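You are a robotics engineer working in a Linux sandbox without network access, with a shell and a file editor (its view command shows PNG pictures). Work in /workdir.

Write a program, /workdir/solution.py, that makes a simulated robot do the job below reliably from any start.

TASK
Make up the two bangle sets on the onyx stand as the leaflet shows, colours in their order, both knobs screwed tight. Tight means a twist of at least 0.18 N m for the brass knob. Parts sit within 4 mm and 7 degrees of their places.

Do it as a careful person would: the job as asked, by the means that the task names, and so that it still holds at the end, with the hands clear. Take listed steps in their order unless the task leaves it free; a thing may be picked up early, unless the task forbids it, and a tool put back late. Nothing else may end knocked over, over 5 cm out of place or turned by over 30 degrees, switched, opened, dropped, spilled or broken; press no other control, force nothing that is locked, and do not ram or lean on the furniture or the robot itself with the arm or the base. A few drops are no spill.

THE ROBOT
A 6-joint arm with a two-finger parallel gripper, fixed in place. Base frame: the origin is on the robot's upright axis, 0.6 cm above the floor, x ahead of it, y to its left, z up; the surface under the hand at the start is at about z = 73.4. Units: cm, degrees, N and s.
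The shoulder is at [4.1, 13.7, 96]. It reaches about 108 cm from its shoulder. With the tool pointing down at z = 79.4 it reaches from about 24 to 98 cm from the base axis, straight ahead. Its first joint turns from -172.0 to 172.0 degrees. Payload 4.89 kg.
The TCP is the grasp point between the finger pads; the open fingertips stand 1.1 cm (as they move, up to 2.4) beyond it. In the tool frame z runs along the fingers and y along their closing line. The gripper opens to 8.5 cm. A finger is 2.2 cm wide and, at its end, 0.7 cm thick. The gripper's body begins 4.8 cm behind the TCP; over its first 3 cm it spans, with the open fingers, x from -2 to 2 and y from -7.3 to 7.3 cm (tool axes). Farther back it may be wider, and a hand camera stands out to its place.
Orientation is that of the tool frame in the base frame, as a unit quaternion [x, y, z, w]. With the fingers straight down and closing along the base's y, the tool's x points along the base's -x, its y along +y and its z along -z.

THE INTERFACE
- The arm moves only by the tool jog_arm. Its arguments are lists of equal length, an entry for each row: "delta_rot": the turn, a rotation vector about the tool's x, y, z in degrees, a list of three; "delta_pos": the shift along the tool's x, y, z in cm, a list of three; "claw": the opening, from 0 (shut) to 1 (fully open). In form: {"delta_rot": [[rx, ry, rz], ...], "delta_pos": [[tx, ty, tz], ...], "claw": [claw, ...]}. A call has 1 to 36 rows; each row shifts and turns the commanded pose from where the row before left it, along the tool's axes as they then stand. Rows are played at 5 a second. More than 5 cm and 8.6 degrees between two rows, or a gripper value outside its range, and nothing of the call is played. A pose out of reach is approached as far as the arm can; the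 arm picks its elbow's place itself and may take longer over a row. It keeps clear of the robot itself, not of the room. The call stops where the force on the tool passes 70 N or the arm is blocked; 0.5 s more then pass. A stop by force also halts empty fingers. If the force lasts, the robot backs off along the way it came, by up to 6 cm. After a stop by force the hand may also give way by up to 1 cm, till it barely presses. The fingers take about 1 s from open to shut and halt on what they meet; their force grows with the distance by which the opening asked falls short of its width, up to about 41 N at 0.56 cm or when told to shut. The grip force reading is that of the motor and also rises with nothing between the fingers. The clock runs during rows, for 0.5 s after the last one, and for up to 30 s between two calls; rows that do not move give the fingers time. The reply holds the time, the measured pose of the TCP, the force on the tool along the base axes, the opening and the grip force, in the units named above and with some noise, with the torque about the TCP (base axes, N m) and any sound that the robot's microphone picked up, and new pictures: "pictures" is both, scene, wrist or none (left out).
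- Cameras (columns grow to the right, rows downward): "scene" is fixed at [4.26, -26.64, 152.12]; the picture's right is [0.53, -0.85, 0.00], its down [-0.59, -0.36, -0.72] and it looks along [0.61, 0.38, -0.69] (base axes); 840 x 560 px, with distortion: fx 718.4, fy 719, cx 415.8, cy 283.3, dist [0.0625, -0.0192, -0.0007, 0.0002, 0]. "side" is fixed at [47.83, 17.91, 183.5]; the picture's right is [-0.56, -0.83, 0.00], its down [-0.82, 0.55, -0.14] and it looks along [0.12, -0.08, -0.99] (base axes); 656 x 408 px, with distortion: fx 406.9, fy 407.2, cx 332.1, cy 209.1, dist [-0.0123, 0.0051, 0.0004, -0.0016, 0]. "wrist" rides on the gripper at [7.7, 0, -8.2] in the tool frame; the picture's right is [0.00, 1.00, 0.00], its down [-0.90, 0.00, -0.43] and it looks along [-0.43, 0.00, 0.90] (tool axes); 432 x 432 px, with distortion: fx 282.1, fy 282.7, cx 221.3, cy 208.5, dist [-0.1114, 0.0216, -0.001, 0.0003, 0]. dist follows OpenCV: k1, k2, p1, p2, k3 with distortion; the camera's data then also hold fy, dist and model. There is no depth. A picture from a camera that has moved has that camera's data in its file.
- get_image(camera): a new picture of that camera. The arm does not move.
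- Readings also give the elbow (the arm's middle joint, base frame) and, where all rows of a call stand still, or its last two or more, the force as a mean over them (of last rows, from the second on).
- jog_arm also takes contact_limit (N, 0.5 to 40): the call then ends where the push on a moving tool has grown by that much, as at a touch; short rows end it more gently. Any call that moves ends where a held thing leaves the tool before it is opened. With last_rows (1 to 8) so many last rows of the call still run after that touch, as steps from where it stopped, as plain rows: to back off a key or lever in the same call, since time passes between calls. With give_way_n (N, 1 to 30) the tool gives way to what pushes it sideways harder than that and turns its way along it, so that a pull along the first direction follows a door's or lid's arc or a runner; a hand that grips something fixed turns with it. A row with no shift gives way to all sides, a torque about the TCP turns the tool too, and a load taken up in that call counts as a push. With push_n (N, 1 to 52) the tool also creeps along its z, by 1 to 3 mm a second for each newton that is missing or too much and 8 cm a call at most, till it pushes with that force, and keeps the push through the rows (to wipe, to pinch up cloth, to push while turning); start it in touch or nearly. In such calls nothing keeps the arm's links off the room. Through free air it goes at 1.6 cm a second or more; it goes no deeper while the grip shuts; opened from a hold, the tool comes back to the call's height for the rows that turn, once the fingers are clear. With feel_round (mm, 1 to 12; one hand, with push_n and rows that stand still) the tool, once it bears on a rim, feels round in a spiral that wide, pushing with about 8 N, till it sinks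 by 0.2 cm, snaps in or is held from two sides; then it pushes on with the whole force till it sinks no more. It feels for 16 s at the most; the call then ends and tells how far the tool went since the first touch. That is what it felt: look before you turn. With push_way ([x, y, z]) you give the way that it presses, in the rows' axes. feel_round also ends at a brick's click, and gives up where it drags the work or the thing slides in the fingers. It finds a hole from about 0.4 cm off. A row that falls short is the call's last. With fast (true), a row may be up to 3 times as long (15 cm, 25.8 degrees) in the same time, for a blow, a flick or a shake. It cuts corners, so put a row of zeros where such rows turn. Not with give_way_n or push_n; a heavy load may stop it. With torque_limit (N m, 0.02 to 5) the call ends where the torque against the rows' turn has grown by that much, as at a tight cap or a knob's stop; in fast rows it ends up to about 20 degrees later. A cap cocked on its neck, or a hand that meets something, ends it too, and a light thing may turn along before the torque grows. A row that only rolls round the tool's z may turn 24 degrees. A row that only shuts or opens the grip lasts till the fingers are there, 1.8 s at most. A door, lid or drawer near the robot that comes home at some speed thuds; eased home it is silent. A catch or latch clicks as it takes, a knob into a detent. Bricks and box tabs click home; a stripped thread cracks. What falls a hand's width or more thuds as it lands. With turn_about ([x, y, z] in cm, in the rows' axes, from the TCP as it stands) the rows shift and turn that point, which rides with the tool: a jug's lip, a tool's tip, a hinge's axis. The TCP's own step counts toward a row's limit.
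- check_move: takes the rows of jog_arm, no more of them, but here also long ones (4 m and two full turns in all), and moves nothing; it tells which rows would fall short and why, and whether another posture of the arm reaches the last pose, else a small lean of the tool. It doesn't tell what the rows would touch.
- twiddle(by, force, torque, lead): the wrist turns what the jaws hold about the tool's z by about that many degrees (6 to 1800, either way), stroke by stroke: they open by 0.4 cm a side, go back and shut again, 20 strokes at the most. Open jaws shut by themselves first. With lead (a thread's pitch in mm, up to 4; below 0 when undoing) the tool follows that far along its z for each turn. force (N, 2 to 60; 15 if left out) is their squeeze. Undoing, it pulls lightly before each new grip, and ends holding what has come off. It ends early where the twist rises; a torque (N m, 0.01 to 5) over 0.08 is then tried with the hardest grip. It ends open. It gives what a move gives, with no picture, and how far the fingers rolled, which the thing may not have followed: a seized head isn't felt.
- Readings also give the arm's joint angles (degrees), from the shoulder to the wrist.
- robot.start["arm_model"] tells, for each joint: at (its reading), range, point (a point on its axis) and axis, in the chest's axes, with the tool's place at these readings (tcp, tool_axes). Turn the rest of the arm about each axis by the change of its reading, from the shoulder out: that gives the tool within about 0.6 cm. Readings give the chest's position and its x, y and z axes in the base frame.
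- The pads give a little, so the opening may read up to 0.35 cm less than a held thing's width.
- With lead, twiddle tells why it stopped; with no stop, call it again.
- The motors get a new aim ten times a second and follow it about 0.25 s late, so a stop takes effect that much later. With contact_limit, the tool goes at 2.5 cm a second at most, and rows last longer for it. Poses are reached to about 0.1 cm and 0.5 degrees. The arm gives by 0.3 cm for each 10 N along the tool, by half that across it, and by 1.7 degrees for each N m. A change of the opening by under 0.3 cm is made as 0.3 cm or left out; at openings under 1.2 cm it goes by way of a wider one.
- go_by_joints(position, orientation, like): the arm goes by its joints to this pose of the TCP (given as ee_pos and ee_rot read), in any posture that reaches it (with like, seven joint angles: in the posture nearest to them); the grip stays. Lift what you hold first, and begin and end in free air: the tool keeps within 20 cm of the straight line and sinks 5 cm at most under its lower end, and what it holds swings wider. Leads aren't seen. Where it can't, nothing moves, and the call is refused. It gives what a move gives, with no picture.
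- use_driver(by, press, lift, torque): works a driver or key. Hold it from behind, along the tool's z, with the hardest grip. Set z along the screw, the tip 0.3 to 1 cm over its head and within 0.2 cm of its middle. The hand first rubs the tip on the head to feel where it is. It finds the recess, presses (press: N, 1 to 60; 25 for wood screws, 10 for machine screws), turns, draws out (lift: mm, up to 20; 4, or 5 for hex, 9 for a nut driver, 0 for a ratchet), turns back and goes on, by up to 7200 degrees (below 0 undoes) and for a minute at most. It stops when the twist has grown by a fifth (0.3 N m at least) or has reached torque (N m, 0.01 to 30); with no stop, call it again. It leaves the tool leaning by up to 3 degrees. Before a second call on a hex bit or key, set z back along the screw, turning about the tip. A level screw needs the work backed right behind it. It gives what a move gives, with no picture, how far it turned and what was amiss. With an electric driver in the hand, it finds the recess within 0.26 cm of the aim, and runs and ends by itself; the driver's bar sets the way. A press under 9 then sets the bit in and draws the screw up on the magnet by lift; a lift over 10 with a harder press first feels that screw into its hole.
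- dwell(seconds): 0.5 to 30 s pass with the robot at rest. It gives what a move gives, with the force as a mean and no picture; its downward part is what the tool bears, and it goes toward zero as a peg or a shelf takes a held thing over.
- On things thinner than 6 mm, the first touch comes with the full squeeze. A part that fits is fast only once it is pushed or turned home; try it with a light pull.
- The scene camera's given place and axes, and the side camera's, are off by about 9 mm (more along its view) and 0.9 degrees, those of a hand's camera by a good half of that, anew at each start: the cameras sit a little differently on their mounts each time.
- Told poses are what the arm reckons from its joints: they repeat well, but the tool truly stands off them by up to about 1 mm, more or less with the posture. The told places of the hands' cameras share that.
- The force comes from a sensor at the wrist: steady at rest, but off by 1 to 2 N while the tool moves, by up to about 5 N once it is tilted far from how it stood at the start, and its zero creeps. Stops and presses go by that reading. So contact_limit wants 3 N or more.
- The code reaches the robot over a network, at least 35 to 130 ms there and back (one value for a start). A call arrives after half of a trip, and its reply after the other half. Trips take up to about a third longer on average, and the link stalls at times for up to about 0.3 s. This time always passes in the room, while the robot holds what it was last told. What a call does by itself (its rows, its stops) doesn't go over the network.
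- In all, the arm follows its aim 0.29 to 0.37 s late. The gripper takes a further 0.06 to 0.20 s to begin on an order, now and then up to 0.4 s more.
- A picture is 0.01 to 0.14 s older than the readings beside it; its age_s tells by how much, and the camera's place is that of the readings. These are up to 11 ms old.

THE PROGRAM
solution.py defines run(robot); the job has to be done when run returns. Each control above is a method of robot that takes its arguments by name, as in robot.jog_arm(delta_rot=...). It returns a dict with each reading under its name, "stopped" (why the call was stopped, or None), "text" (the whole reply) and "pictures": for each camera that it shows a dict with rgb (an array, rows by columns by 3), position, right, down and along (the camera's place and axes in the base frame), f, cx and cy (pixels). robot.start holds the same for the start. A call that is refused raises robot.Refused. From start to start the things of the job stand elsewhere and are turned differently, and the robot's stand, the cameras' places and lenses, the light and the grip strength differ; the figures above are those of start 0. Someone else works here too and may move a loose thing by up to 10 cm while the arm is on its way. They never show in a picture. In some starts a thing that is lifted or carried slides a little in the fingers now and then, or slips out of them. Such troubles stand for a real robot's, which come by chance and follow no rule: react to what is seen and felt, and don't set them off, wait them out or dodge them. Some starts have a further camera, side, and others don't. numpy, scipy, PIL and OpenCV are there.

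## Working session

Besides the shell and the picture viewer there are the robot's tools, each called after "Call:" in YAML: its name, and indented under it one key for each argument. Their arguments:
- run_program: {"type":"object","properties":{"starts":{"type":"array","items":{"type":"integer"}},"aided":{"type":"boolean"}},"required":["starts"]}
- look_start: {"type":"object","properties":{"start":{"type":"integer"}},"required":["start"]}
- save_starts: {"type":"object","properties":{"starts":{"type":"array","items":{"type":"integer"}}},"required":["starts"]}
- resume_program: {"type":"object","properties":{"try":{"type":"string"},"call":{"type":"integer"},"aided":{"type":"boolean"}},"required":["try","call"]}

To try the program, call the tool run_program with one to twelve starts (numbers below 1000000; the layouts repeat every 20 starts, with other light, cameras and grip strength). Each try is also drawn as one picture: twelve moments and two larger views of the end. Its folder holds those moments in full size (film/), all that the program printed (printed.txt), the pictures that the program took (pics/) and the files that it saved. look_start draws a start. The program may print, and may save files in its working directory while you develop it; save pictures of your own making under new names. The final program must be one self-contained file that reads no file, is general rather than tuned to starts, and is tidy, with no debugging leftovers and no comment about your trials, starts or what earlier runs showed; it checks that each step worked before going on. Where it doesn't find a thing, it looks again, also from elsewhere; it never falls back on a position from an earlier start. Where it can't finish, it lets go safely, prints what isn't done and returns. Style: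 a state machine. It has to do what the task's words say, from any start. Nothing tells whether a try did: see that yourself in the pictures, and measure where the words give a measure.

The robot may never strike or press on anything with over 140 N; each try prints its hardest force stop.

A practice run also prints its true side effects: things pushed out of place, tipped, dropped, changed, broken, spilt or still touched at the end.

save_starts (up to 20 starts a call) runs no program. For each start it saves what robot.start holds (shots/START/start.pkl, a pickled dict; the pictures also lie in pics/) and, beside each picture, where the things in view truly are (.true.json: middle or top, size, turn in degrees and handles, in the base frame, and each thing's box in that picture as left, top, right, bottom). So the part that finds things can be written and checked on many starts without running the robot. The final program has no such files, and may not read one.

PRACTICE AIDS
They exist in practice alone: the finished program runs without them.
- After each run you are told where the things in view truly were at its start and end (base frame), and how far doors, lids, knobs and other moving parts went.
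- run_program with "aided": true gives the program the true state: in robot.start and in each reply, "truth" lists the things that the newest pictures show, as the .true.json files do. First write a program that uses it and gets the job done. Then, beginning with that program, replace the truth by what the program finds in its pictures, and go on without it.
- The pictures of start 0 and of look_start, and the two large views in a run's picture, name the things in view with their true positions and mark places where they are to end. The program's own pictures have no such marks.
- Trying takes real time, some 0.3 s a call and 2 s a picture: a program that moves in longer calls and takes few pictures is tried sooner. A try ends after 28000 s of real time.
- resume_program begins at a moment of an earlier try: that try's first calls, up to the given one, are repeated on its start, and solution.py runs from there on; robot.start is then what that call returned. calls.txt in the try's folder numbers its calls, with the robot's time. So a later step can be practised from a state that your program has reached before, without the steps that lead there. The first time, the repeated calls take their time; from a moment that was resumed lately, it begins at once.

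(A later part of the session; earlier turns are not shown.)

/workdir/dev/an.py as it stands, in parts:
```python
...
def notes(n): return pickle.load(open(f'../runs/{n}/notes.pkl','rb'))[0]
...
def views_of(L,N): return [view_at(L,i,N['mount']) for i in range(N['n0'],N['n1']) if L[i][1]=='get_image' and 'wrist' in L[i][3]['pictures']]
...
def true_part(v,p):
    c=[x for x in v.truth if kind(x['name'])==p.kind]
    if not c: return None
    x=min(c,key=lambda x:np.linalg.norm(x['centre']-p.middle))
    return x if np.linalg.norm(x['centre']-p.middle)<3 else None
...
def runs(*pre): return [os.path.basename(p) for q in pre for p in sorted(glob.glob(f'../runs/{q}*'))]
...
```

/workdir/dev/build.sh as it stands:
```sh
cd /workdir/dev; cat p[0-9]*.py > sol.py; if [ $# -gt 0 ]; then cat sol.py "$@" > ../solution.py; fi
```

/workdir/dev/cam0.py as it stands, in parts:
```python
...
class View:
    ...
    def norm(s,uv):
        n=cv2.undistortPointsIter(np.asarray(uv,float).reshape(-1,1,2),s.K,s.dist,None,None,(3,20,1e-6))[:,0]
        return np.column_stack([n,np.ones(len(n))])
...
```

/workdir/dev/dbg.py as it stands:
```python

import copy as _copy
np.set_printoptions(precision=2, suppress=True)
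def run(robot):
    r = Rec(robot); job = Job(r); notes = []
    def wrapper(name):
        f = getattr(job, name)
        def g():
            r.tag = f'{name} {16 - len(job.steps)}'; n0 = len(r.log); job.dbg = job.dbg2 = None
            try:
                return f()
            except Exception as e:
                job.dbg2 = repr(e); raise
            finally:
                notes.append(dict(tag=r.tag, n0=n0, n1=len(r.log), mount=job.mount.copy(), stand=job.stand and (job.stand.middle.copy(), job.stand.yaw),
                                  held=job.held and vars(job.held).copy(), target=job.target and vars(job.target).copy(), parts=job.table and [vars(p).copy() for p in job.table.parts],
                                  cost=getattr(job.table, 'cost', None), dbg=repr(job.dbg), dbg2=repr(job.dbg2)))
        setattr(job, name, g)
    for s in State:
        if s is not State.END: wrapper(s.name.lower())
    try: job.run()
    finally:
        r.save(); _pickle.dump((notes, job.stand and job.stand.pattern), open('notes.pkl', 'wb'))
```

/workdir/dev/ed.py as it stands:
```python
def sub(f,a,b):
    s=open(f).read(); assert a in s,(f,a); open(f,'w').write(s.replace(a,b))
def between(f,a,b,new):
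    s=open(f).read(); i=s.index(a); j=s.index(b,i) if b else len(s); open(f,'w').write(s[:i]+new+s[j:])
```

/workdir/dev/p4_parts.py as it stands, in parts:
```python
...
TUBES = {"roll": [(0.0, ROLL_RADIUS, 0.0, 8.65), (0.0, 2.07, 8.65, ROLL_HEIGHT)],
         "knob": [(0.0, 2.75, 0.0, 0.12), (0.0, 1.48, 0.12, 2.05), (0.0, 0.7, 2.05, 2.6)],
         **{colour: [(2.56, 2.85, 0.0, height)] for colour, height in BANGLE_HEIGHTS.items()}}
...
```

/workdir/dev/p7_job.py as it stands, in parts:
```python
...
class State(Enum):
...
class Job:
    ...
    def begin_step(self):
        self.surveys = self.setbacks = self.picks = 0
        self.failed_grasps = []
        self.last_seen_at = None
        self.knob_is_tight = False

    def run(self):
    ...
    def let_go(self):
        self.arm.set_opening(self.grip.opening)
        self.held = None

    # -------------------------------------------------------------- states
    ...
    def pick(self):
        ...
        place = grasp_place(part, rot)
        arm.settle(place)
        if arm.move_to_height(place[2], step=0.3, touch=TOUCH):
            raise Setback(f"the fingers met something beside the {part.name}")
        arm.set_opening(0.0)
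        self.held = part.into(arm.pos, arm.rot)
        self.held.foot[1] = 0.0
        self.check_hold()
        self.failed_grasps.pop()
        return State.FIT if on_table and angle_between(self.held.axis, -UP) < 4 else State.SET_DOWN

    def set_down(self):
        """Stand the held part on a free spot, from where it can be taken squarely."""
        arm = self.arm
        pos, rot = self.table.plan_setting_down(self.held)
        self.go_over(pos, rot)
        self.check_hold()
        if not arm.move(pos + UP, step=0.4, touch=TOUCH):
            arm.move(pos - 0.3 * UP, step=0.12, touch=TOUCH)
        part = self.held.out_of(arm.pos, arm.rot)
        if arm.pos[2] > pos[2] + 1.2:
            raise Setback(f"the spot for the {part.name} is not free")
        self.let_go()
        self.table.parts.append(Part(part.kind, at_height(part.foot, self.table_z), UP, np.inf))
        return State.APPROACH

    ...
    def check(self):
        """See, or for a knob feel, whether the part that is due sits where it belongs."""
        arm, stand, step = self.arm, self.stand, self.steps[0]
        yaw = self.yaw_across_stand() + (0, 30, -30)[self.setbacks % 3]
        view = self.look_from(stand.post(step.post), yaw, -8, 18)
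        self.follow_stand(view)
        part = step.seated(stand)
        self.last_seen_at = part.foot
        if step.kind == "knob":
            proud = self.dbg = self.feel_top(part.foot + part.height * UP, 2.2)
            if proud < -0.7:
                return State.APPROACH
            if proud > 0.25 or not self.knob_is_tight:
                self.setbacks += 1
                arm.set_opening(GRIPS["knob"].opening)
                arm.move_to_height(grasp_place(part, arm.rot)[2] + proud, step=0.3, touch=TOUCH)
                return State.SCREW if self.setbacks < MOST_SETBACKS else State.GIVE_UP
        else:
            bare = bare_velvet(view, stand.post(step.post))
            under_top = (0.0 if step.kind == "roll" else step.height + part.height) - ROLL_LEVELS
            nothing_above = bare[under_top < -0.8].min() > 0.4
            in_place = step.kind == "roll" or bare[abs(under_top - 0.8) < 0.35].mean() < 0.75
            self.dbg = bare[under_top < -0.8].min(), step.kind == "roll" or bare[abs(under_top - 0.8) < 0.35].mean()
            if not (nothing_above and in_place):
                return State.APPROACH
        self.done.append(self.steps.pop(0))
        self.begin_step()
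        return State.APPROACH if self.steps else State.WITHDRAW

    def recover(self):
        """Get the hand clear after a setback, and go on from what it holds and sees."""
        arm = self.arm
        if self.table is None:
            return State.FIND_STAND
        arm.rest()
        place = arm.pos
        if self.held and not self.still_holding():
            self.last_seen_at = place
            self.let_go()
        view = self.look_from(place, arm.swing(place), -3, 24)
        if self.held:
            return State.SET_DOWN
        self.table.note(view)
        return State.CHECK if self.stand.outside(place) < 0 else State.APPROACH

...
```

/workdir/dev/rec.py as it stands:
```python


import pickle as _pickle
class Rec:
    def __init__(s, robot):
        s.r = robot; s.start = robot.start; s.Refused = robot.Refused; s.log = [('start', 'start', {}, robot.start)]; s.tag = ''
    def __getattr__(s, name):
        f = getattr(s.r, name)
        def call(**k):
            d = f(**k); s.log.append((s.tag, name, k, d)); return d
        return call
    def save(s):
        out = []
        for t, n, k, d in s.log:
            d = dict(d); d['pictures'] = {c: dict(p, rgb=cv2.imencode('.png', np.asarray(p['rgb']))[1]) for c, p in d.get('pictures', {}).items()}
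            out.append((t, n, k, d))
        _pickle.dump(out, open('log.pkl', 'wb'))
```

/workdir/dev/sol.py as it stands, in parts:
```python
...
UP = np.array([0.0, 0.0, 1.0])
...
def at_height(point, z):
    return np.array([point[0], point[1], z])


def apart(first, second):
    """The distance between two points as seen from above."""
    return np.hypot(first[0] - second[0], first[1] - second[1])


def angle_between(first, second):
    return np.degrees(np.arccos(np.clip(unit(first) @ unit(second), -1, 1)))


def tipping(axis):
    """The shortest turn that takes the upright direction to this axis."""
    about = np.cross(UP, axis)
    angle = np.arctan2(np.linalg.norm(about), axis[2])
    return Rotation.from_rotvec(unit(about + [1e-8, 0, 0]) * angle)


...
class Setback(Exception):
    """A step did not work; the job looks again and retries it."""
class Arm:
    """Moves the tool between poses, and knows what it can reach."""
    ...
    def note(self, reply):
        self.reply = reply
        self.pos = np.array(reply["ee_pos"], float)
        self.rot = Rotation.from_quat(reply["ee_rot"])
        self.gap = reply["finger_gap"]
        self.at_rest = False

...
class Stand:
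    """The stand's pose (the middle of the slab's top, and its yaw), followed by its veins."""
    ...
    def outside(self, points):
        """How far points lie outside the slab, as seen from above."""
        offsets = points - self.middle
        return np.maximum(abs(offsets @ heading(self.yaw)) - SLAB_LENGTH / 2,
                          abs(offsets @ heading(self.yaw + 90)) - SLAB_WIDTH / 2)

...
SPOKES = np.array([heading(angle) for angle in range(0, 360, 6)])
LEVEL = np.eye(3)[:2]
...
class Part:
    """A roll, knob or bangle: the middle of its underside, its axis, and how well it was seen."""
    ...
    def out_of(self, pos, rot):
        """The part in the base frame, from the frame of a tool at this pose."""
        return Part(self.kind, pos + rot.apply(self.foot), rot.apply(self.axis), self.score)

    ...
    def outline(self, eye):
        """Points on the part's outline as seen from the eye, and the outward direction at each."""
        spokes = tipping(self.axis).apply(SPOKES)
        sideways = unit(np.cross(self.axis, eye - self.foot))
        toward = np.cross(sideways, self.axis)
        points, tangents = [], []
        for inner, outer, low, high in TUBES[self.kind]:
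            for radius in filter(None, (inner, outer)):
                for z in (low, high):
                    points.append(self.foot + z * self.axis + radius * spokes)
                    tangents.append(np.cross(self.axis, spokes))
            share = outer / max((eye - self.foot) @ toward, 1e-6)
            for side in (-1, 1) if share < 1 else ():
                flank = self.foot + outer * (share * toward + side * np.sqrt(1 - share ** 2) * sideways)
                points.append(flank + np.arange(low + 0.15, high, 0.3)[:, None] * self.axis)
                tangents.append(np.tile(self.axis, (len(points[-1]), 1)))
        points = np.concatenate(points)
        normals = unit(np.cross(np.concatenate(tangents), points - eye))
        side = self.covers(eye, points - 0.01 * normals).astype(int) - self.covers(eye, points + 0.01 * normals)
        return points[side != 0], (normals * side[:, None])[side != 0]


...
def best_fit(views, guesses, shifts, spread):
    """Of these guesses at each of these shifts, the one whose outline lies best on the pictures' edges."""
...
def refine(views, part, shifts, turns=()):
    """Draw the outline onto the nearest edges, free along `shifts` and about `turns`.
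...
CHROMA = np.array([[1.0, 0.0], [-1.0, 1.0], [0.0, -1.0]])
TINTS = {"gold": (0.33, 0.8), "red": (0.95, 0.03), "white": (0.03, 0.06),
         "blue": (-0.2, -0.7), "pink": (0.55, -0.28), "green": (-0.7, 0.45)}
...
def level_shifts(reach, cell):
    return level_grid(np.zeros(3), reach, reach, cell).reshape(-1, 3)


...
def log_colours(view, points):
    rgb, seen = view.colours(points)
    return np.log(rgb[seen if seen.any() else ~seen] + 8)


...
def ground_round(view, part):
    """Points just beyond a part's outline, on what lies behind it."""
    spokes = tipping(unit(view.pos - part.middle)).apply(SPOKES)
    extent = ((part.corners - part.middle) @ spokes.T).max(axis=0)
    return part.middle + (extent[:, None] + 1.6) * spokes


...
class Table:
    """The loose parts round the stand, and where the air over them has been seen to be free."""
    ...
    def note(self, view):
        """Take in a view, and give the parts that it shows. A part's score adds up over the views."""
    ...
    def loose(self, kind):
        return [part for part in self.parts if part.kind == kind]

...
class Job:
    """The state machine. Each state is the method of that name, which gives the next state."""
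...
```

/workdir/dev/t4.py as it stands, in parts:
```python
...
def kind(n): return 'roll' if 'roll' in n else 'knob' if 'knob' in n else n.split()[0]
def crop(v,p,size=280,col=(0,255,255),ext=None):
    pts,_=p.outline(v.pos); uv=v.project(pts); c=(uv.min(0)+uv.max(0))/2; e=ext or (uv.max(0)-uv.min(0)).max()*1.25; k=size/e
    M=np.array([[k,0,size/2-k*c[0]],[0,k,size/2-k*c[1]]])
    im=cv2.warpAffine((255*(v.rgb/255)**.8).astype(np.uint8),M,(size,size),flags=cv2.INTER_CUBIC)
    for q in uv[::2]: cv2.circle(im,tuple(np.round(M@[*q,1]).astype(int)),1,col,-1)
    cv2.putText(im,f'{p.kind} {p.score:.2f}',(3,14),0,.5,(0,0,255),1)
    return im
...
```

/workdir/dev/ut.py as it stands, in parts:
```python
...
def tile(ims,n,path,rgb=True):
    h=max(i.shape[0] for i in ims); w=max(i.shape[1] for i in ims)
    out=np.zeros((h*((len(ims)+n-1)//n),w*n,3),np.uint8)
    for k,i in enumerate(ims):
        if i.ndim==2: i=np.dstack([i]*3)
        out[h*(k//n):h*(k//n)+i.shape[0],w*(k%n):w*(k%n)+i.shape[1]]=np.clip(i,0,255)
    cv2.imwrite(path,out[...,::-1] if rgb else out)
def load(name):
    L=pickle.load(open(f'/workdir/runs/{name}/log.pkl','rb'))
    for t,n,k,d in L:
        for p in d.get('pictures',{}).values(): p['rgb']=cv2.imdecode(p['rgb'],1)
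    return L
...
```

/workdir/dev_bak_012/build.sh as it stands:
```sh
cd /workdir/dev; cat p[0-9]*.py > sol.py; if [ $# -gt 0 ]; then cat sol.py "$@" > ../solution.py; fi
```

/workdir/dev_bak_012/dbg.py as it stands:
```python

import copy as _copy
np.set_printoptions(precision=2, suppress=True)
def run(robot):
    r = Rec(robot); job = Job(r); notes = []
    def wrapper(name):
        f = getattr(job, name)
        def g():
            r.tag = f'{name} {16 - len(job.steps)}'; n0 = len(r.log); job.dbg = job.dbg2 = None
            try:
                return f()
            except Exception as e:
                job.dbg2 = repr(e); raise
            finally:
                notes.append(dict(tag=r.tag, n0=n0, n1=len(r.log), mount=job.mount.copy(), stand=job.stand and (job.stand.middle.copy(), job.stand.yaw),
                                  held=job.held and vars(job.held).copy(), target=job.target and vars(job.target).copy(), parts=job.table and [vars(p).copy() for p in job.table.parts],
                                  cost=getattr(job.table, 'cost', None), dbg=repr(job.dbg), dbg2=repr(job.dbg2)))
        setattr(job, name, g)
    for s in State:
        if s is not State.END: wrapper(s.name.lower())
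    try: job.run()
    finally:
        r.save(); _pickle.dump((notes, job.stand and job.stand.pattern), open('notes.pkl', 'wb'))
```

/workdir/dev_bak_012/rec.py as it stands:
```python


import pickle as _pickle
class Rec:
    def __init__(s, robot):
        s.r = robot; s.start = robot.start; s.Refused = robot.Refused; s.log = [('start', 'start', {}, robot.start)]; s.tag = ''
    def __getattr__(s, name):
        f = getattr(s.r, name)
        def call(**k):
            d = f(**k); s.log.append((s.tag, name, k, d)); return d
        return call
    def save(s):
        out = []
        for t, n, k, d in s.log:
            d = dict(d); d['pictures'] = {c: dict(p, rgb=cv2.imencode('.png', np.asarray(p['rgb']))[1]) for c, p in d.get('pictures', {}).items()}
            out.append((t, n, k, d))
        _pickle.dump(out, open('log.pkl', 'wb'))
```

Call:
run_program:
  starts: [17,18,19]
  aided: true

```text
start 17: the program ran to its end; ended at 1676 s after 792 calls; force stops 0; side effects: none; picture: runs/013_start17/film.png
truly, at the start (base frame, cm): onyx bangle stand middle [57.1, -28.6, 80.0], turned -123.0 degrees; velvet roll middle [63.8, 7.6, 78.2], turned 43.0 degrees; gold stone bangle middle [69.2, -9.8, 74.4], turned -150.0 degrees; red stone bangle middle [80.9, -9.6, 74.2], turned 156.0 degrees; white stone bangle middle [59.7, -3.2, 74.2], turned -19.0 degrees; white stone bangle middle [77.0, -17.7, 74.2], turned 146.0 degrees; red stone bangle middle [45.8, -14.0, 74.2], turned 133.0 degrees; gold stone bangle middle [67.6, -33.6, 74.4], turned -147.0 degrees; velvet roll middle [36.2, -40.5, 78.2], turned -154.0 degrees; blue stone bangle middle [28.7, -45.5, 74.4], turned 145.0 degrees; pink stone bangle middle [46.4, -46.3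, 74.2], turned -157.0 degrees; green stone bangle middle [38.9, -61.0, 74.2], turned 159.0 degrees; green stone bangle middle [49.0, -63.0, 74.2], turned 171.0 degrees; pink stone bangle middle [41.9, -31.5, 74.2], turned 175.0 degrees; blue stone bangle middle [61.9, -41.8, 74.4], turned 30.0 degrees; brass knob middle [88.7, -17.5, 74.9], turned 55.0 degrees
truly, at the end (base frame, cm): onyx bangle stand middle [57.2, -28.6, 80.0], turned -123.0 degrees; velvet roll middle [54.0, -33.5, 80.6], turned -27.0 degrees; gold stone bangle middle [60.4, -23.7, 83.3], turned -162.0 degrees; red stone bangle middle [60.4, -23.7, 78.2], turned 124.0 degrees; white stone bangle middle [60.4, -23.8, 80.6], turned -84.0 degrees; white stone bangle middle [60.4, -23.8, 79.4], turned 121.0 degrees; red stone bangle middle [60.4, -23.8, 81.9], turned 153.0 degrees; gold stone bangle middle [60.3, -23.8, 76.8], turned 70.0 degrees; velvet roll middle [60.3, -23.7, 80.6], turned -118.0 degrees; blue stone bangle middle [54.1, -33.5, 83.3], turned 146.0 degrees; pink stone bangle middle [53.9, -33.5, 78.2], turned -36.0 degrees; green stone bangle middle [54.0, -33.6, 80.6], turned -162.0 degrees; green stone bangle middle [54.1, -33.5, 79.4], turned -157.0 degrees; pink stone bangle middle [54.0, -33.5, 81.9], turned 121.0 degrees; blue stone bangle middle [54.0, -33.5, 76.7], turned -1.0 degrees; brass knob middle [54.0, -33.5, 86.5], turned 135.0 degrees
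FIT: DROPPED 1
FIT: DROPPED 5
FIT: DROPPED 8
FIT: DROPPED 15
PICK: the hand met something over the knob

start 18: the program ran to its end; ended at 1506 s after 688 calls; force stops 0; side effects: none; picture: runs/013_start18/film.png
truly, at the start (base frame, cm): onyx bangle stand middle [54.1, -44.9, 80.9], turned -129.0 degrees; velvet roll middle [90.4, -40.3, 79.1], turned 119.0 degrees; gold stone bangle middle [85.1, -21.4, 75.3], turned 91.0 degrees; red stone bangle middle [49.8, -27.0, 75.1], turned -53.0 degrees; white stone bangle middle [83.3, -33.3, 75.1], turned -174.0 degrees; white stone bangle middle [63.5, -26.4, 75.1], turned 67.0 degrees; red stone bangle middle [64.7, -10.1, 75.1], turned 31.0 degrees; gold stone bangle middle [71.3, -34.6, 75.3], turned 51.0 degrees; velvet roll middle [38.5, -71.4, 79.1], turned 84.0 degrees; blue stone bangle middle [36.7, -45.8, 75.3], turned -136.0 degrees; pink stone bangle middle [66.6, -50.5, 75.1], turned 141.0 degrees; green stone bangle middle [32.2, -53.2, 75.1], turned -55.0 degrees; green stone bangle middle [42.3, -38.6, 75.1], turned 2.0 degrees; pink stone bangle middle [50.1, -71.0, 75.1], turned 55.0 degrees; blue stone bangle middle [59.7, -60.5, 75.3], turned 105.0 degrees; brass knob middle [77.9, -41.6, 75.8], turned 54.0 degrees
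truly, at the end (base frame, cm): onyx bangle stand middle [54.1, -44.9, 80.9], turned -130.0 degrees; velvet roll middle [50.5, -49.4, 81.5], turned 127.0 degrees; gold stone bangle middle [57.9, -40.4, 84.3], turned 76.0 degrees; red stone bangle middle [58.0, -40.5, 82.8], turned -46.0 degrees; white stone bangle middle [57.9, -40.4, 81.6], turned 119.0 degrees; white stone bangle middle [57.8, -40.5, 80.4], turned 63.0 degrees; red stone bangle middle [57.9, -40.5, 79.1], turned -138.0 degrees; gold stone bangle middle [57.9, -40.5, 77.7], turned 49.0 degrees; velvet roll middle [57.9, -40.5, 81.5], turned 119.0 degrees; blue stone bangle middle [50.7, -49.4, 84.3], turned -105.0 degrees; pink stone bangle middle [50.4, -49.4, 82.8], turned -13.0 degrees; green stone bangle middle [50.4, -49.3, 80.4], turned -3.0 degrees; green stone bangle middle [50.5, -49.5, 81.6], turned 23.0 degrees; pink stone bangle middle [50.5, -49.4, 79.1], turned 65.0 degrees; blue stone bangle middle [50.4, -49.4, 77.7], turned 80.0 degrees; brass knob middle [57.8, -40.4, 87.4], turned 38.0 degrees
FIT: DROPPED 1
FIT: DROPPED 5
FIT: DROPPED 8
PICK: there is no white bangle under the hand
FIT: DROPPED 15

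start 19: the program ran to its end; ended at 1943 s after 884 calls; force stops 0; side effects: none; picture: runs/013_start19/film.png
truly, at the start (base frame, cm): onyx bangle stand middle [58.6, -32.9, 79.5], turned -131.0 degrees; velvet roll middle [63.6, -3.7, 77.7], turned -99.0 degrees; gold stone bangle middle [77.6, -28.5, 73.9], turned -3.0 degrees; red stone bangle middle [58.2, -11.8, 73.7], turned 32.0 degrees; white stone bangle middle [91.2, -12.2, 73.7], turned -25.0 degrees; white stone bangle middle [53.4, -20.4, 73.7], turned -143.0 degrees; red stone bangle middle [73.3, -0.1, 73.7], turned -69.0 degrees; gold stone bangle middle [78.9, -12.5, 73.9], turned 169.0 degrees; velvet roll middle [61.9, -47.5, 77.7], turned -147.0 degrees; blue stone bangle middle [52.8, -53.7, 73.9], turned -149.0 degrees; pink stone bangle middle [40.1, -45.8, 73.7], turned 74.0 degrees; green stone bangle middle [28.1, -58.2, 73.7], turned 83.0 degrees; green stone bangle middle [35.4, -36.3, 73.7], turned -158.0 degrees; pink stone bangle middle [40.4, -61.4, 73.7], turned -71.0 degrees; blue stone bangle middle [43.1, -28.6, 73.9], turned -112.0 degrees; brass knob middle [70.5, -41.6, 74.4], turned 179.0 degrees
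truly, at the end (base frame, cm): onyx bangle stand middle [58.6, -32.9, 79.5], turned -132.0 degrees; velvet roll middle [54.8, -37.3, 80.1], turned -118.0 degrees; gold stone bangle middle [62.5, -28.7, 82.8], turned -14.0 degrees; red stone bangle middle [62.6, -28.6, 77.7], turned -26.0 degrees; white stone bangle middle [62.5, -28.6, 80.1], turned -45.0 degrees; white stone bangle middle [62.5, -28.8, 79.0], turned -101.0 degrees; red stone bangle middle [62.6, -28.7, 81.4], turned -99.0 degrees; gold stone bangle middle [62.6, -28.6, 76.3], turned 146.0 degrees; velvet roll middle [62.5, -28.6, 80.1], turned -152.0 degrees; blue stone bangle middle [54.9, -37.3, 82.8], turned -132.0 degrees; pink stone bangle middle [55.0, -37.4, 77.7], turned -169.0 degrees; green stone bangle middle [54.9, -37.4, 80.1], turned 122.0 degrees; green stone bangle middle [54.9, -37.4, 78.9], turned 4.0 degrees; pink stone bangle middle [55.0, -37.4, 81.4], turned -42.0 degrees; blue stone bangle middle [54.9, -37.3, 76.3], turned 51.0 degrees; brass knob middle [62.5, -28.6, 86.0], turned 167.0 degrees
FIT: DROPPED 1
FIT: DROPPED 5
PICK: there is no pink bangle under the hand
FIT: DROPPED 8
PICK: there is no knob under the hand
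FIT: DROPPED 15
APPROACH: the knob is not where it was seen
```

```bash
cd /workdir/dev && cat > t21.py <<'E'
from an import *
for n in runs(*sys.argv[1:]):
    L=load(n); NS=notes(n); print('==',n)
    seq={}
    for N in NS:
        a,k=N['tag'].split(); s=a[:4]
        if a=='search' and N['target']: s+='(%d° z%.1f s%.2f)'%(angle_between(N['target']['axis'],UP),N['target']['foot'][2]-N['stand'][0][2]+2.4,N['target']['score'])
        if N['dbg2']!='None': s+='!'
        seq.setdefault(k,[]).append(s)
    for k,s in seq.items():
        if len(s)>5+2*(k=='0'): print(k,' '.join(s))
    tr=[l[3]['truth'] for l in L if l[3].get('truth')]
    if tr: print([(x['name'][:5],x.get('tilt')) for x in tr[-1]])
E
python t21.py 013
```

```text
== 013_start17
1 appr pick fit! reco appr sear(89° z2.2 s0.87) pick set_ appr pick fit chec
5 appr pick fit! reco chec appr sear(57° z4.8 s0.79) pick set_ appr pick fit chec
8 appr pick fit! reco chec appr sear(0° z2.4 s0.80) pick set_ appr pick fit chec
15 appr pick fit! reco chec appr sear(178° z2.6 s0.98) pick! reco chec appr sear(1° z2.4 s1.00) pick set_ appr sear(1° z2.4 s1.00) appr pick fit scre chec
[('onyx ', 0), ('velve', 0), ('gold ', 0), ('red s', 0), ('white', 0), ('white', 0), ('red s', 0), ('gold ', 0), ('velve', 0), ('blue ', 0), ('pink ', 180), ('green', 0), ('green', 0), ('pink ', 0), ('blue ', 0), ('brass', 0)]
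== 013_start18
1 appr pick set_ appr pick fit! reco appr sear(89° z2.3 s0.87) pick set_ appr pick fit chec
5 appr pick fit! reco appr pick fit chec
8 appr pick fit! reco chec appr pick! reco appr sear(0° z-0.0 s0.00) appr pick fit chec
15 appr pick fit! reco chec appr pick fit scre chec
[('onyx ', 0), ('velve', 0), ('gold ', 0), ('red s', 0), ('white', 180), ('white', 0), ('red s', 0), ('gold ', 0), ('velve', 0), ('blue ', 0), ('pink ', 0), ('green', 0), ('green', 0), ('pink ', 0), ('blue ', 0), ('brass', 0)]
== 013_start19
1 appr pick fit! reco appr sear(89° z2.3 s0.90) pick set_ appr pick fit chec
5 appr pick fit! reco chec appr sear(16° z3.3 s0.73) pick! reco chec appr sear(16° z3.3 s0.75) pick set_ appr sear(16° z3.3 s0.75) appr pick fit chec
8 appr pick fit! reco appr pick fit chec
15 appr pick! reco appr sear(0° z-0.0 s1.00) pick fit! reco chec appr sear(171° z2.6 s1.00) pick set_ appr sear(171° z2.6 s1.00) appr! reco appr sear(127° z2.4 s0.90) pick set_ appr sear(127° z2.4 s0.90) appr pick fit scre chec
[('onyx ', 0), ('velve', 0), ('gold ', 0), ('red s', 0), ('white', 0), ('white', 0), ('red s', 0), ('gold ', 0), ('velve', 0), ('blue ', 0), ('pink ', 0), ('green', 0), ('green', 0), ('pink ', 0), ('blue ', 0), ('brass', 0)]
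```

View /workdir/runs/013_start19/film.png

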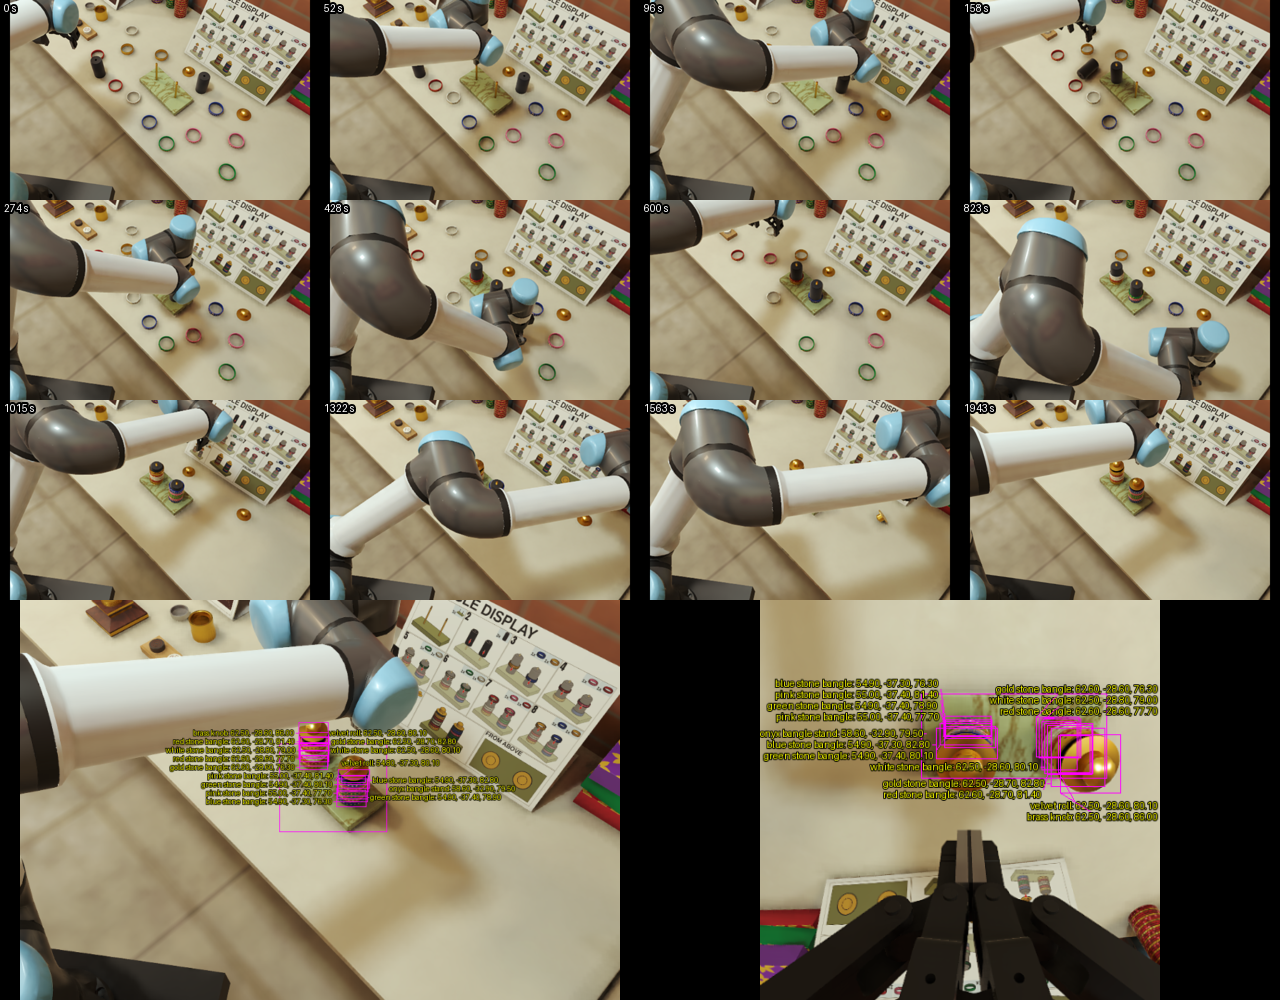

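```bash
cd /workdir/dev && cat > t22.py <<'E'
from an import *
D={};ims=[]
for n in runs(*sys.argv[1:]):
    L=load(n)
    for N in notes(n):
        if N['tag'].startswith('pick') and N['dbg']!='None':
            p,k=eval(N['dbg']); v=views_of(L,N)[-1]
            if 'there is no' in N['dbg2'] and n.startswith('013'): ims.append(crop(v,p,250)); print(n,N['tag'],k)
            if N['dbg2']!='None' or p.foot[2]>N['stand'][0][2]-2: continue
            spokes = tipping(p.axis).apply(SPOKES)
            table = np.median(log_colours(v, ground_round(v, p)), axis=0)
            core = np.median(log_colours(v, p.middle + np.concatenate([0.5 * spokes, 1.1 * spokes])), axis=0) - table
            rim = log_colours(v,np.concatenate([p.foot + 2.7 * spokes + share * p.height * p.axis for share in (0.65, 0.9)]))-table
            ch=rim@CHROMA; s=np.linalg.norm(ch,axis=1); t=np.median(ch[s>=np.median(s)],0)
            D.setdefault(p.kind,[]).append([*(t if p.kind in TINTS else core@CHROMA),np.median(rim) if p.kind in TINTS else core.mean(),np.hypot(*core@CHROMA),p.score])
for k,X in D.items(): print(k,len(X),np.min(X,0),np.median(X,0),np.max(X,0))
tile(ims,4,'../v/a.png')
E
python t22.py 011 012 013
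```

```text
013_start18 pick 8 green
013_start19 pick 5 red
013_start19 pick 15 None
roll 35 [-0.07 -0.27 -1.85  0.08  0.8 ] [ 0.03 -0.11 -1.37  0.13  0.94] [ 0.14  0.05 -1.02  0.27  1.  ]
gold 31 [ 0.33  0.92 -0.92  0.05  0.61] [ 0.47  1.06 -0.79  0.12  0.8 ] [ 0.54  1.17 -0.24  0.2   0.93]
blue 30 [-0.45 -1.1  -1.37  0.02  0.62] [-0.39 -1.02 -1.12  0.09  0.77] [-0.25 -0.91 -0.96  0.19  0.91]
red 30 [ 1.16 -0.34 -1.6   0.05  0.73] [ 1.41 -0.22 -1.42  0.12  0.84] [ 1.55 -0.08 -1.07  0.21  0.9 ]
pink 34 [ 0.66 -0.56 -0.66  0.01  0.71] [ 0.78 -0.51 -0.33  0.11  0.85] [ 0.86 -0.43 -0.07  0.17  0.96]
white 34 [-0.14 -0.22 -0.62  0.01  0.44] [-0.01 -0.09 -0.08  0.08  0.78] [0.18 0.15 0.2  0.17 0.89]
green 30 [-2.15  0.4  -1.32  0.01  0.59] [-1.54  0.49 -1.03  0.05  0.75] [-1.2   0.62 -0.87  0.1   0.91]
knob 46 [ 0.28  0.71 -1.07  0.78  0.59] [ 0.38  0.83 -0.76  0.92  0.73] [ 0.48  1.02 -0.55  1.12  1.  ]
```

View /workdir/v/a.png

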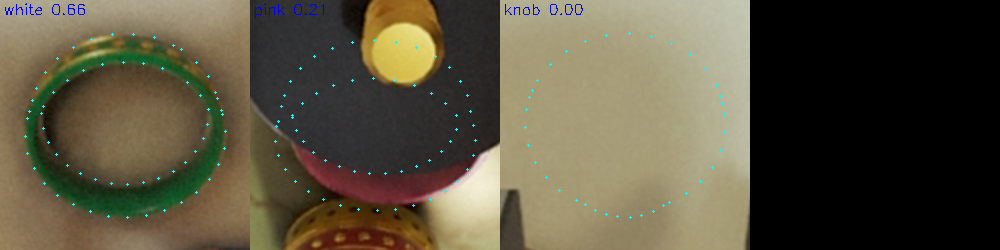

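```bash
cd /workdir/dev && cat > t23.py <<'E'
from an import *
R=[]
for n in runs(*sys.argv[1:]):
    L=load(n)
    for N in notes(n):
        if N['tag'] in('pick 6','pick 8','approach 6','approach 8') and N['dbg2']=='None' and views_of(L,N):
            v=views_of(L,N)[-1]; p=eval(N['dbg'])[0] if N['tag'][0]=='p' else refine([v],Part(**N['target']),LEVEL)
            spokes = tipping(p.axis).apply(SPOKES)
            table = np.median(log_colours(v, ground_round(v, p)), axis=0)
            rim = log_colours(v,np.concatenate([p.foot + 2.7 * spokes + share * p.height * p.axis for share in (0.65, 0.9)]))-table
            R.append((round(float(np.median(rim)),2),round(float(p.score),2),n,N['tag'],crop(v,p,200)))
R.sort(key=lambda r:r[0]); print([r[:4] for r in R[:6]]); A=R[:6]
R.sort(key=lambda r:r[1]); print([r[:4] for r in R[:6]])
tile([r[4] for r in A+R[:6]],6,'../v/a.png')
E
python t23.py 010 011 012 013
```

```text
[(-0.85, 0.62, '013_start18', 'approach 8'), (-0.62, 0.44, '012_start15', 'pick 8'), (-0.55, 0.49, '012_start12', 'pick 6'), (-0.51, 0.64, '012_start15', 'approach 8'), (-0.35, 0.53, '012_start12', 'approach 6'), (-0.21, 0.79, '011_start9', 'pick 8')]
[(-0.62, 0.44, '012_start15', 'pick 8'), (-0.55, 0.49, '012_start12', 'pick 6'), (-0.35, 0.53, '012_start12', 'approach 6'), (-0.85, 0.62, '013_start18', 'approach 8'), (-0.51, 0.64, '012_start15', 'approach 8'), (-0.09, 0.65, '013_start19', 'pick 8')]
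```

View /workdir/v/a.png

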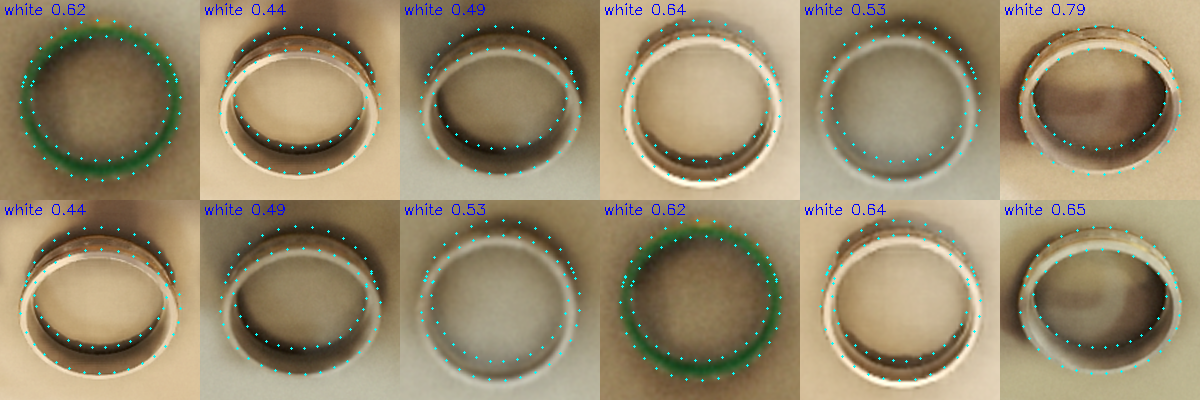

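```bash
cd /workdir/dev && python - <<'E'
from ed import *
sub('p4_parts.py','''        return points[side != 0], (normals * side[:, None])[side != 0]
''','''        if self.kind in RIMMED:
            # Its top hardly stands out from the table, but does from its own walls.
            side[(side == 0) & ((points - self.foot) @ self.axis > self.height - 0.01)] = 1
        return points[side != 0], (normals * side[:, None])[side != 0]

RIMMED = []
''')
E
sh build.sh; cat > t24.py <<'E'
from an import *
import sol
D=[];H=[]
for n in runs(*sys.argv[1:]):
    L=load(n); NS=notes(n)
    for N,M in zip(NS,NS[1:]):
        a,k=N['tag'].split()
        if a in('pick','approach') and N['dbg2']=='None' and views_of(L,N) and 2<=int(k)<=13 and abs(N['target']['foot'][2]-N['stand'][0][2]+2.4)<.01:
            v=views_of(L,N)[-1]; p=Part(**N['target']); x=true_part(v,p)
            if x: D.append((a,v,p,np.array(x['centre']),n))
        if a=='pick' and M['tag'].startswith('fit') and views_of(L,M) and 2<=int(k)<=13:
            v=views_of(L,M)[0]; p=Part(**N['held']).out_of(v.hp,v.hr); x=true_part(v,p)
            if x: D.append(('hold',v,p,np.array(x['centre']),n))
for rim in ([],list(TINTS)):
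    sol.RIMMED[:]=rim; R={}
    for a,v,p,c,n in D:
        if a=='hold':
            pl=v.hr.as_matrix().T[::2]; q=refine([v],best_fit([v],[p],level_shifts(1.5,.06)[:,:2]@pl,.08),pl); e=v.hr.inv().apply(q.middle-c)[::2]
        else:
            q=refine([v],best_fit([v],[p],level_shifts(.8,.08),.07),LEVEL); e=v.hr.inv().apply(at_height(q.middle-c,0))[:2]
        R.setdefault((p.kind if p.kind=='white' else 'other',a),[]).append([*e,q.score])
    for k,X in sorted(R.items()): print(len(rim),k,len(X),np.min(X,0),np.median(X,0),np.max(X,0),np.std(X,0))
E
python t24.py 010 011 012 013
```

```text
0 ('other', 'approach') 206 [-0.23 -0.17  0.41] [ 0.02 -0.01  0.82] [0.17 0.16 0.97] [0.06 0.07 0.1 ]
0 ('other', 'hold') 188 [-0.14 -0.15  0.49] [0.03 0.03 0.63] [0.16 0.25 0.85] [0.06 0.07 0.07]
0 ('other', 'pick') 154 [-0.08 -0.13  0.59] [ 0.04 -0.01  0.82] [0.22 0.16 0.96] [0.06 0.06 0.08]
0 ('white', 'approach') 44 [-0.14 -0.08  0.55] [0.01 0.04 0.9 ] [0.32 0.18 0.98] [0.07 0.07 0.08]
0 ('white', 'hold') 38 [-0.13 -0.21  0.4 ] [0.02 0.04 0.65] [0.13 0.17 0.74] [0.06 0.08 0.09]
0 ('white', 'pick') 34 [-0.09 -0.08  0.44] [0.03 0.02 0.78] [0.36 0.1  0.89] [0.09 0.05 0.09]
6 ('other', 'approach') 206 [-0.22 -0.17  0.53] [ 0.02 -0.    0.75] [0.17 0.16 0.95] [0.06 0.07 0.1 ]
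6 ('other', 'hold') 188 [-0.13 -0.39  0.34] [ 0.09 -0.07  0.59] [0.27 0.13 0.77] [0.08 0.1  0.08]
6 ('other', 'pick') 154 [-0.12 -0.13  0.56] [0.03 0.   0.74] [0.19 0.17 0.89] [0.06 0.06 0.07]
6 ('white', 'approach') 44 [-0.12 -0.08  0.74] [0.   0.04 0.9 ] [0.16 0.19 0.98] [0.04 0.06 0.05]
6 ('white', 'hold') 38 [-0.09 -0.25  0.38] [ 0.06 -0.04  0.57] [0.19 0.07 0.68] [0.06 0.07 0.07]
6 ('white', 'pick') 34 [-0.09 -0.09  0.58] [0.02 0.03 0.75] [0.07 0.12 0.91] [0.05 0.05 0.06]
```

```bash
cd /workdir/dev && python - <<'E'
from ed import *
sub('p4_parts.py','if self.kind in RIMMED:','if self.kind == "white":')
sub('p4_parts.py','\nRIMMED = []\n','')
sub('p7_job.py','        self.knob_is_tight = False\n','        self.left_on_post = self.knob_is_tight = False\n')
sub('p7_job.py','        self.failed_grasps.pop()\n','        self.failed_grasps = []\n')
sub('p7_job.py','''        self.let_go()
        return State.CHECK
''','''        self.left_on_post = True
        self.let_go()
        return State.CHECK
''')
sub('p7_job.py','''        self.held = None
        for _ in range(6):''','''        self.held, self.left_on_post = None, True
        for _ in range(6):''')
sub('p7_job.py','''            if proud < -0.7:
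                return State.APPROACH''','''            if proud < -0.7:
                self.left_on_post = False
                return State.APPROACH''')
sub('p7_job.py','''            if not (nothing_above and in_place):
''','''            if not (nothing_above and in_place):
                self.left_on_post = False
''')
sub('p7_job.py','State.CHECK if self.stand.outside(place) < 0','State.CHECK if self.left_on_post or self.stand.outside(place) < 0')
E
sh build.sh; cat > t25.py <<'E'
from an import *
# survey quality: what is missed, and which false parts would be tried before true ones
ims=[]
for n in runs(*sys.argv[1:]):
    L=load(n); N=[N for N in notes(n) if N['tag']=='survey 0'][0]; r=type('R',(),{})(); r.start=L[0][3]
    T=Table(Arm(r),Stand(*N['stand'])); V=views_of(L,N); F=[(v,p) for v in V for p in T.note(v)]
    tr=[t for t in L[0][3]['truth'] if 'stand' not in t['name']]; o=[]
    for k in TUBES:
        P=sorted(T.loose(k),key=lambda p:-p.score)
        ok=[any(kind(t['name'])==k and apart(t['centre'],p.foot)<.8 for t in tr) for p in P]
        if k=='knob':
            if len(P)!=2: o.append((k,[round(float(p.score),2) for p in P]))
        elif ok!=[True,True]: o.append((k,[('+' if a else '-')+'%.2f'%p.score for a,p in zip(ok,P)]))
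    print(n,*o)
E
python t25.py 009 010 011 012 013
```

```text
009_start0 ('pink', ['+3.37', '+2.62', '-0.64'])
010_start1 ('white', ['+1.18', '+1.16', '-0.46'])
010_start3 ('roll', ['+2.69']) ('white', ['+2.13', '+1.38', '-0.47'])
010_start6 ('white', ['+2.35', '+1.74', '-0.49'])
010_start7 ('white', ['+2.19', '+1.24', '-0.51'])
011_start10 ('pink', ['+3.37', '+1.87', '-0.74'])
011_start13 ('pink', ['+2.41', '+1.59', '-0.84'])
011_start14
011_start2 ('white', ['+1.81', '+1.76', '-0.70']) ('pink', ['+2.88', '+2.66', '-0.75', '-0.60'])
011_start4 ('white', ['+2.14', '+0.72', '-0.56', '-0.49']) ('pink', ['+3.40', '+2.50', '-0.85'])
011_start5 ('knob', [4.0]) ('gold', ['+3.34', '+2.10', '-0.36']) ('pink', ['+3.53', '+2.90', '-0.58'])
011_start8
011_start9
012_start11 ('white', ['+1.82', '+1.32', '-0.78', '-0.60']) ('pink', ['+2.89', '+1.86', '-0.78'])
012_start12 ('white', ['+2.17', '+1.55', '-0.81', '-0.66', '-0.54', '-0.47']) ('pink', ['+2.45', '+1.97', '-0.74', '-0.64'])
012_start15 ('gold', ['+1.90', '+1.85', '-0.44']) ('white', ['+1.98', '+1.86', '-0.82', '-0.50'])
012_start16 ('white', ['+2.88', '+2.22', '-0.87']) ('pink', ['+3.75', '+2.58', '-0.80'])
013_start17
013_start18 ('white', ['+1.79', '+1.61', '-0.84']) ('pink', ['+3.67', '+2.83', '-0.66'])
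013_start19 ('white', ['+2.25', '+1.37', '-0.79'])
```

```bash
cd /workdir/dev && cat > fault2.py <<'E'

# dev-only fault injection: believed stand pose jumps; then a step that can never work
_fit, _check = Job.fit, Job.check
_did = set()
def _jump(self, key, shift, turn):
    if key not in _did:
        _did.add(key); self.stand.middle = self.stand.middle + shift; self.stand.yaw += turn; print("JUMP", key)
def _bad_fit(self):
    k = len(self.done)
    if k == 1: _jump(self, 'a', [6, -7, 0], 25)
    if k == 3: _jump(self, 'c', [-2, 2, 0], -10)
    if k == 4:
        self.setbacks += 4
        raise Setback("NEVER")
    return _fit(self)
def _bad_check(self):
    if len(self.done) == 2: _jump(self, 'b', [-8, 5, 0], -30)
    return _check(self)
Job.fit, Job.check = _bad_fit, _bad_check
E
sh build.sh rec.py dbg.py fault2.py
```

```text
(no output)
```

Call:
run_program:
  starts: [3]
  aided: true

```text
start 3: the program ran to its end; ended at 586 s after 368 calls; force stops 0; side effects: none; picture: runs/014_start3/film.png
truly, at the start (base frame, cm): onyx bangle stand middle [43.9, -54.4, 80.4], turned -151.0 degrees; velvet roll middle [56.7, -44.3, 78.6], turned 17.0 degrees; gold stone bangle middle [85.4, -61.9, 74.8], turned -65.0 degrees; red stone bangle middle [42.3, -40.5, 74.6], turned -171.0 degrees; white stone bangle middle [76.2, -35.9, 74.6], turned 120.0 degrees; white stone bangle middle [49.8, -33.6, 74.6], turned -45.0 degrees; red stone bangle middle [62.5, -29.1, 74.6], turned -111.0 degrees; gold stone bangle middle [55.9, -63.4, 74.8], turned 175.0 degrees; velvet roll middle [27.2, -93.3, 78.6], turned -12.0 degrees; blue stone bangle middle [17.5, -52.2, 74.8], turned 129.0 degrees; pink stone bangle middle [46.9, -68.3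, 74.6], turned 50.0 degrees; green stone bangle middle [27.5, -47.4, 74.6], turned 23.0 degrees; green stone bangle middle [27.0, -57.0, 74.6], turned 29.0 degrees; pink stone bangle middle [25.6, -68.2, 74.6], turned -57.0 degrees; blue stone bangle middle [19.2, -60.7, 74.8], turned -58.0 degrees; brass knob middle [65.9, -61.6, 75.3], turned -78.0 degrees
truly, at the end (base frame, cm): onyx bangle stand middle [43.9, -54.4, 80.4], turned -151.0 degrees; velvet roll middle [49.0, -51.6, 81.0], turned 39.0 degrees; gold stone bangle middle [85.4, -61.9, 74.8], turned -65.0 degrees; red stone bangle middle [42.3, -40.5, 74.6], turned -171.0 degrees; white stone bangle middle [76.2, -35.9, 74.6], turned 120.0 degrees; white stone bangle middle [49.8, -33.6, 74.6], turned -45.0 degrees; red stone bangle middle [63.4, -43.9, 74.6], turned -164.0 degrees; gold stone bangle middle [49.0, -51.6, 77.2], turned -135.0 degrees; velvet roll middle [38.8, -57.3, 81.0], turned -17.0 degrees; blue stone bangle middle [17.5, -52.2, 74.8], turned 129.0 degrees; pink stone bangle middle [46.9, -68.3, 74.6], turned 50.0 degrees; green stone bangle middle [27.5, -47.4, 74.6], turned 23.0 degrees; green stone bangle middle [27.0, -57.0, 74.6], turned 29.0 degrees; pink stone bangle middle [25.6, -68.2, 74.6], turned -57.0 degrees; blue stone bangle middle [38.9, -57.3, 77.2], turned 2.0 degrees; brass knob middle [65.9, -61.6, 75.3], turned -78.0 degrees
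JUMP a
FIT: the stand has been moved
JUMP b
CHECK: the stand has been moved
JUMP c
FIT: the stand has been moved
FIT: NEVER
FIT: NEVER
FIT: NEVER
Not done: red bangle at 1.6 cm on the left post
Not done: pink bangle at 1.6 cm on the right post
Not done: white bangle at 2.9 cm on the left post
Not done: green bangle at 2.9 cm on the right post
Not done: white bangle at 4.1 cm on the left post
Not done: green bangle at 4.1 cm on the right post
Not done: red bangle at 5.3 cm on the left post
Not done: pink bangle at 5.3 cm on the right post
Not done: gold bangle at 6.6 cm on the left post
Not done: blue bangle at 6.6 cm on the right post
Not done: knob at 9.2 cm on the left post
Not done: knob at 9.2 cm on the right post
```

Call:
save_starts:
  starts: [900001,812342,723453,634564,545675,456786,367897,278908,189019,90120]

```text
shots/900001: start.pkl, pics/000_scene.true.json, pics/000_wrist.true.json, pics/000_side.true.json
shots/812342: start.pkl, pics/000_scene.true.json, pics/000_wrist.true.json, pics/000_side.true.json
shots/723453: start.pkl, pics/000_scene.true.json, pics/000_wrist.true.json, pics/000_side.true.json
shots/634564: start.pkl, pics/000_scene.true.json, pics/000_wrist.true.json, pics/000_side.true.json
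shots/545675: start.pkl, pics/000_scene.true.json, pics/000_wrist.true.json, pics/000_side.true.json
shots/456786: start.pkl, pics/000_scene.true.json, pics/000_wrist.true.json, pics/000_side.true.json
shots/367897: start.pkl, pics/000_scene.true.json, pics/000_wrist.true.json, pics/000_side.true.json
shots/278908: start.pkl, pics/000_scene.true.json, pics/000_wrist.true.json, pics/000_side.true.json
shots/189019: start.pkl, pics/000_scene.true.json, pics/000_wrist.true.json, pics/000_side.true.json
shots/90120: start.pkl, pics/000_scene.true.json, pics/000_wrist.true.json, pics/000_side.true.json
```

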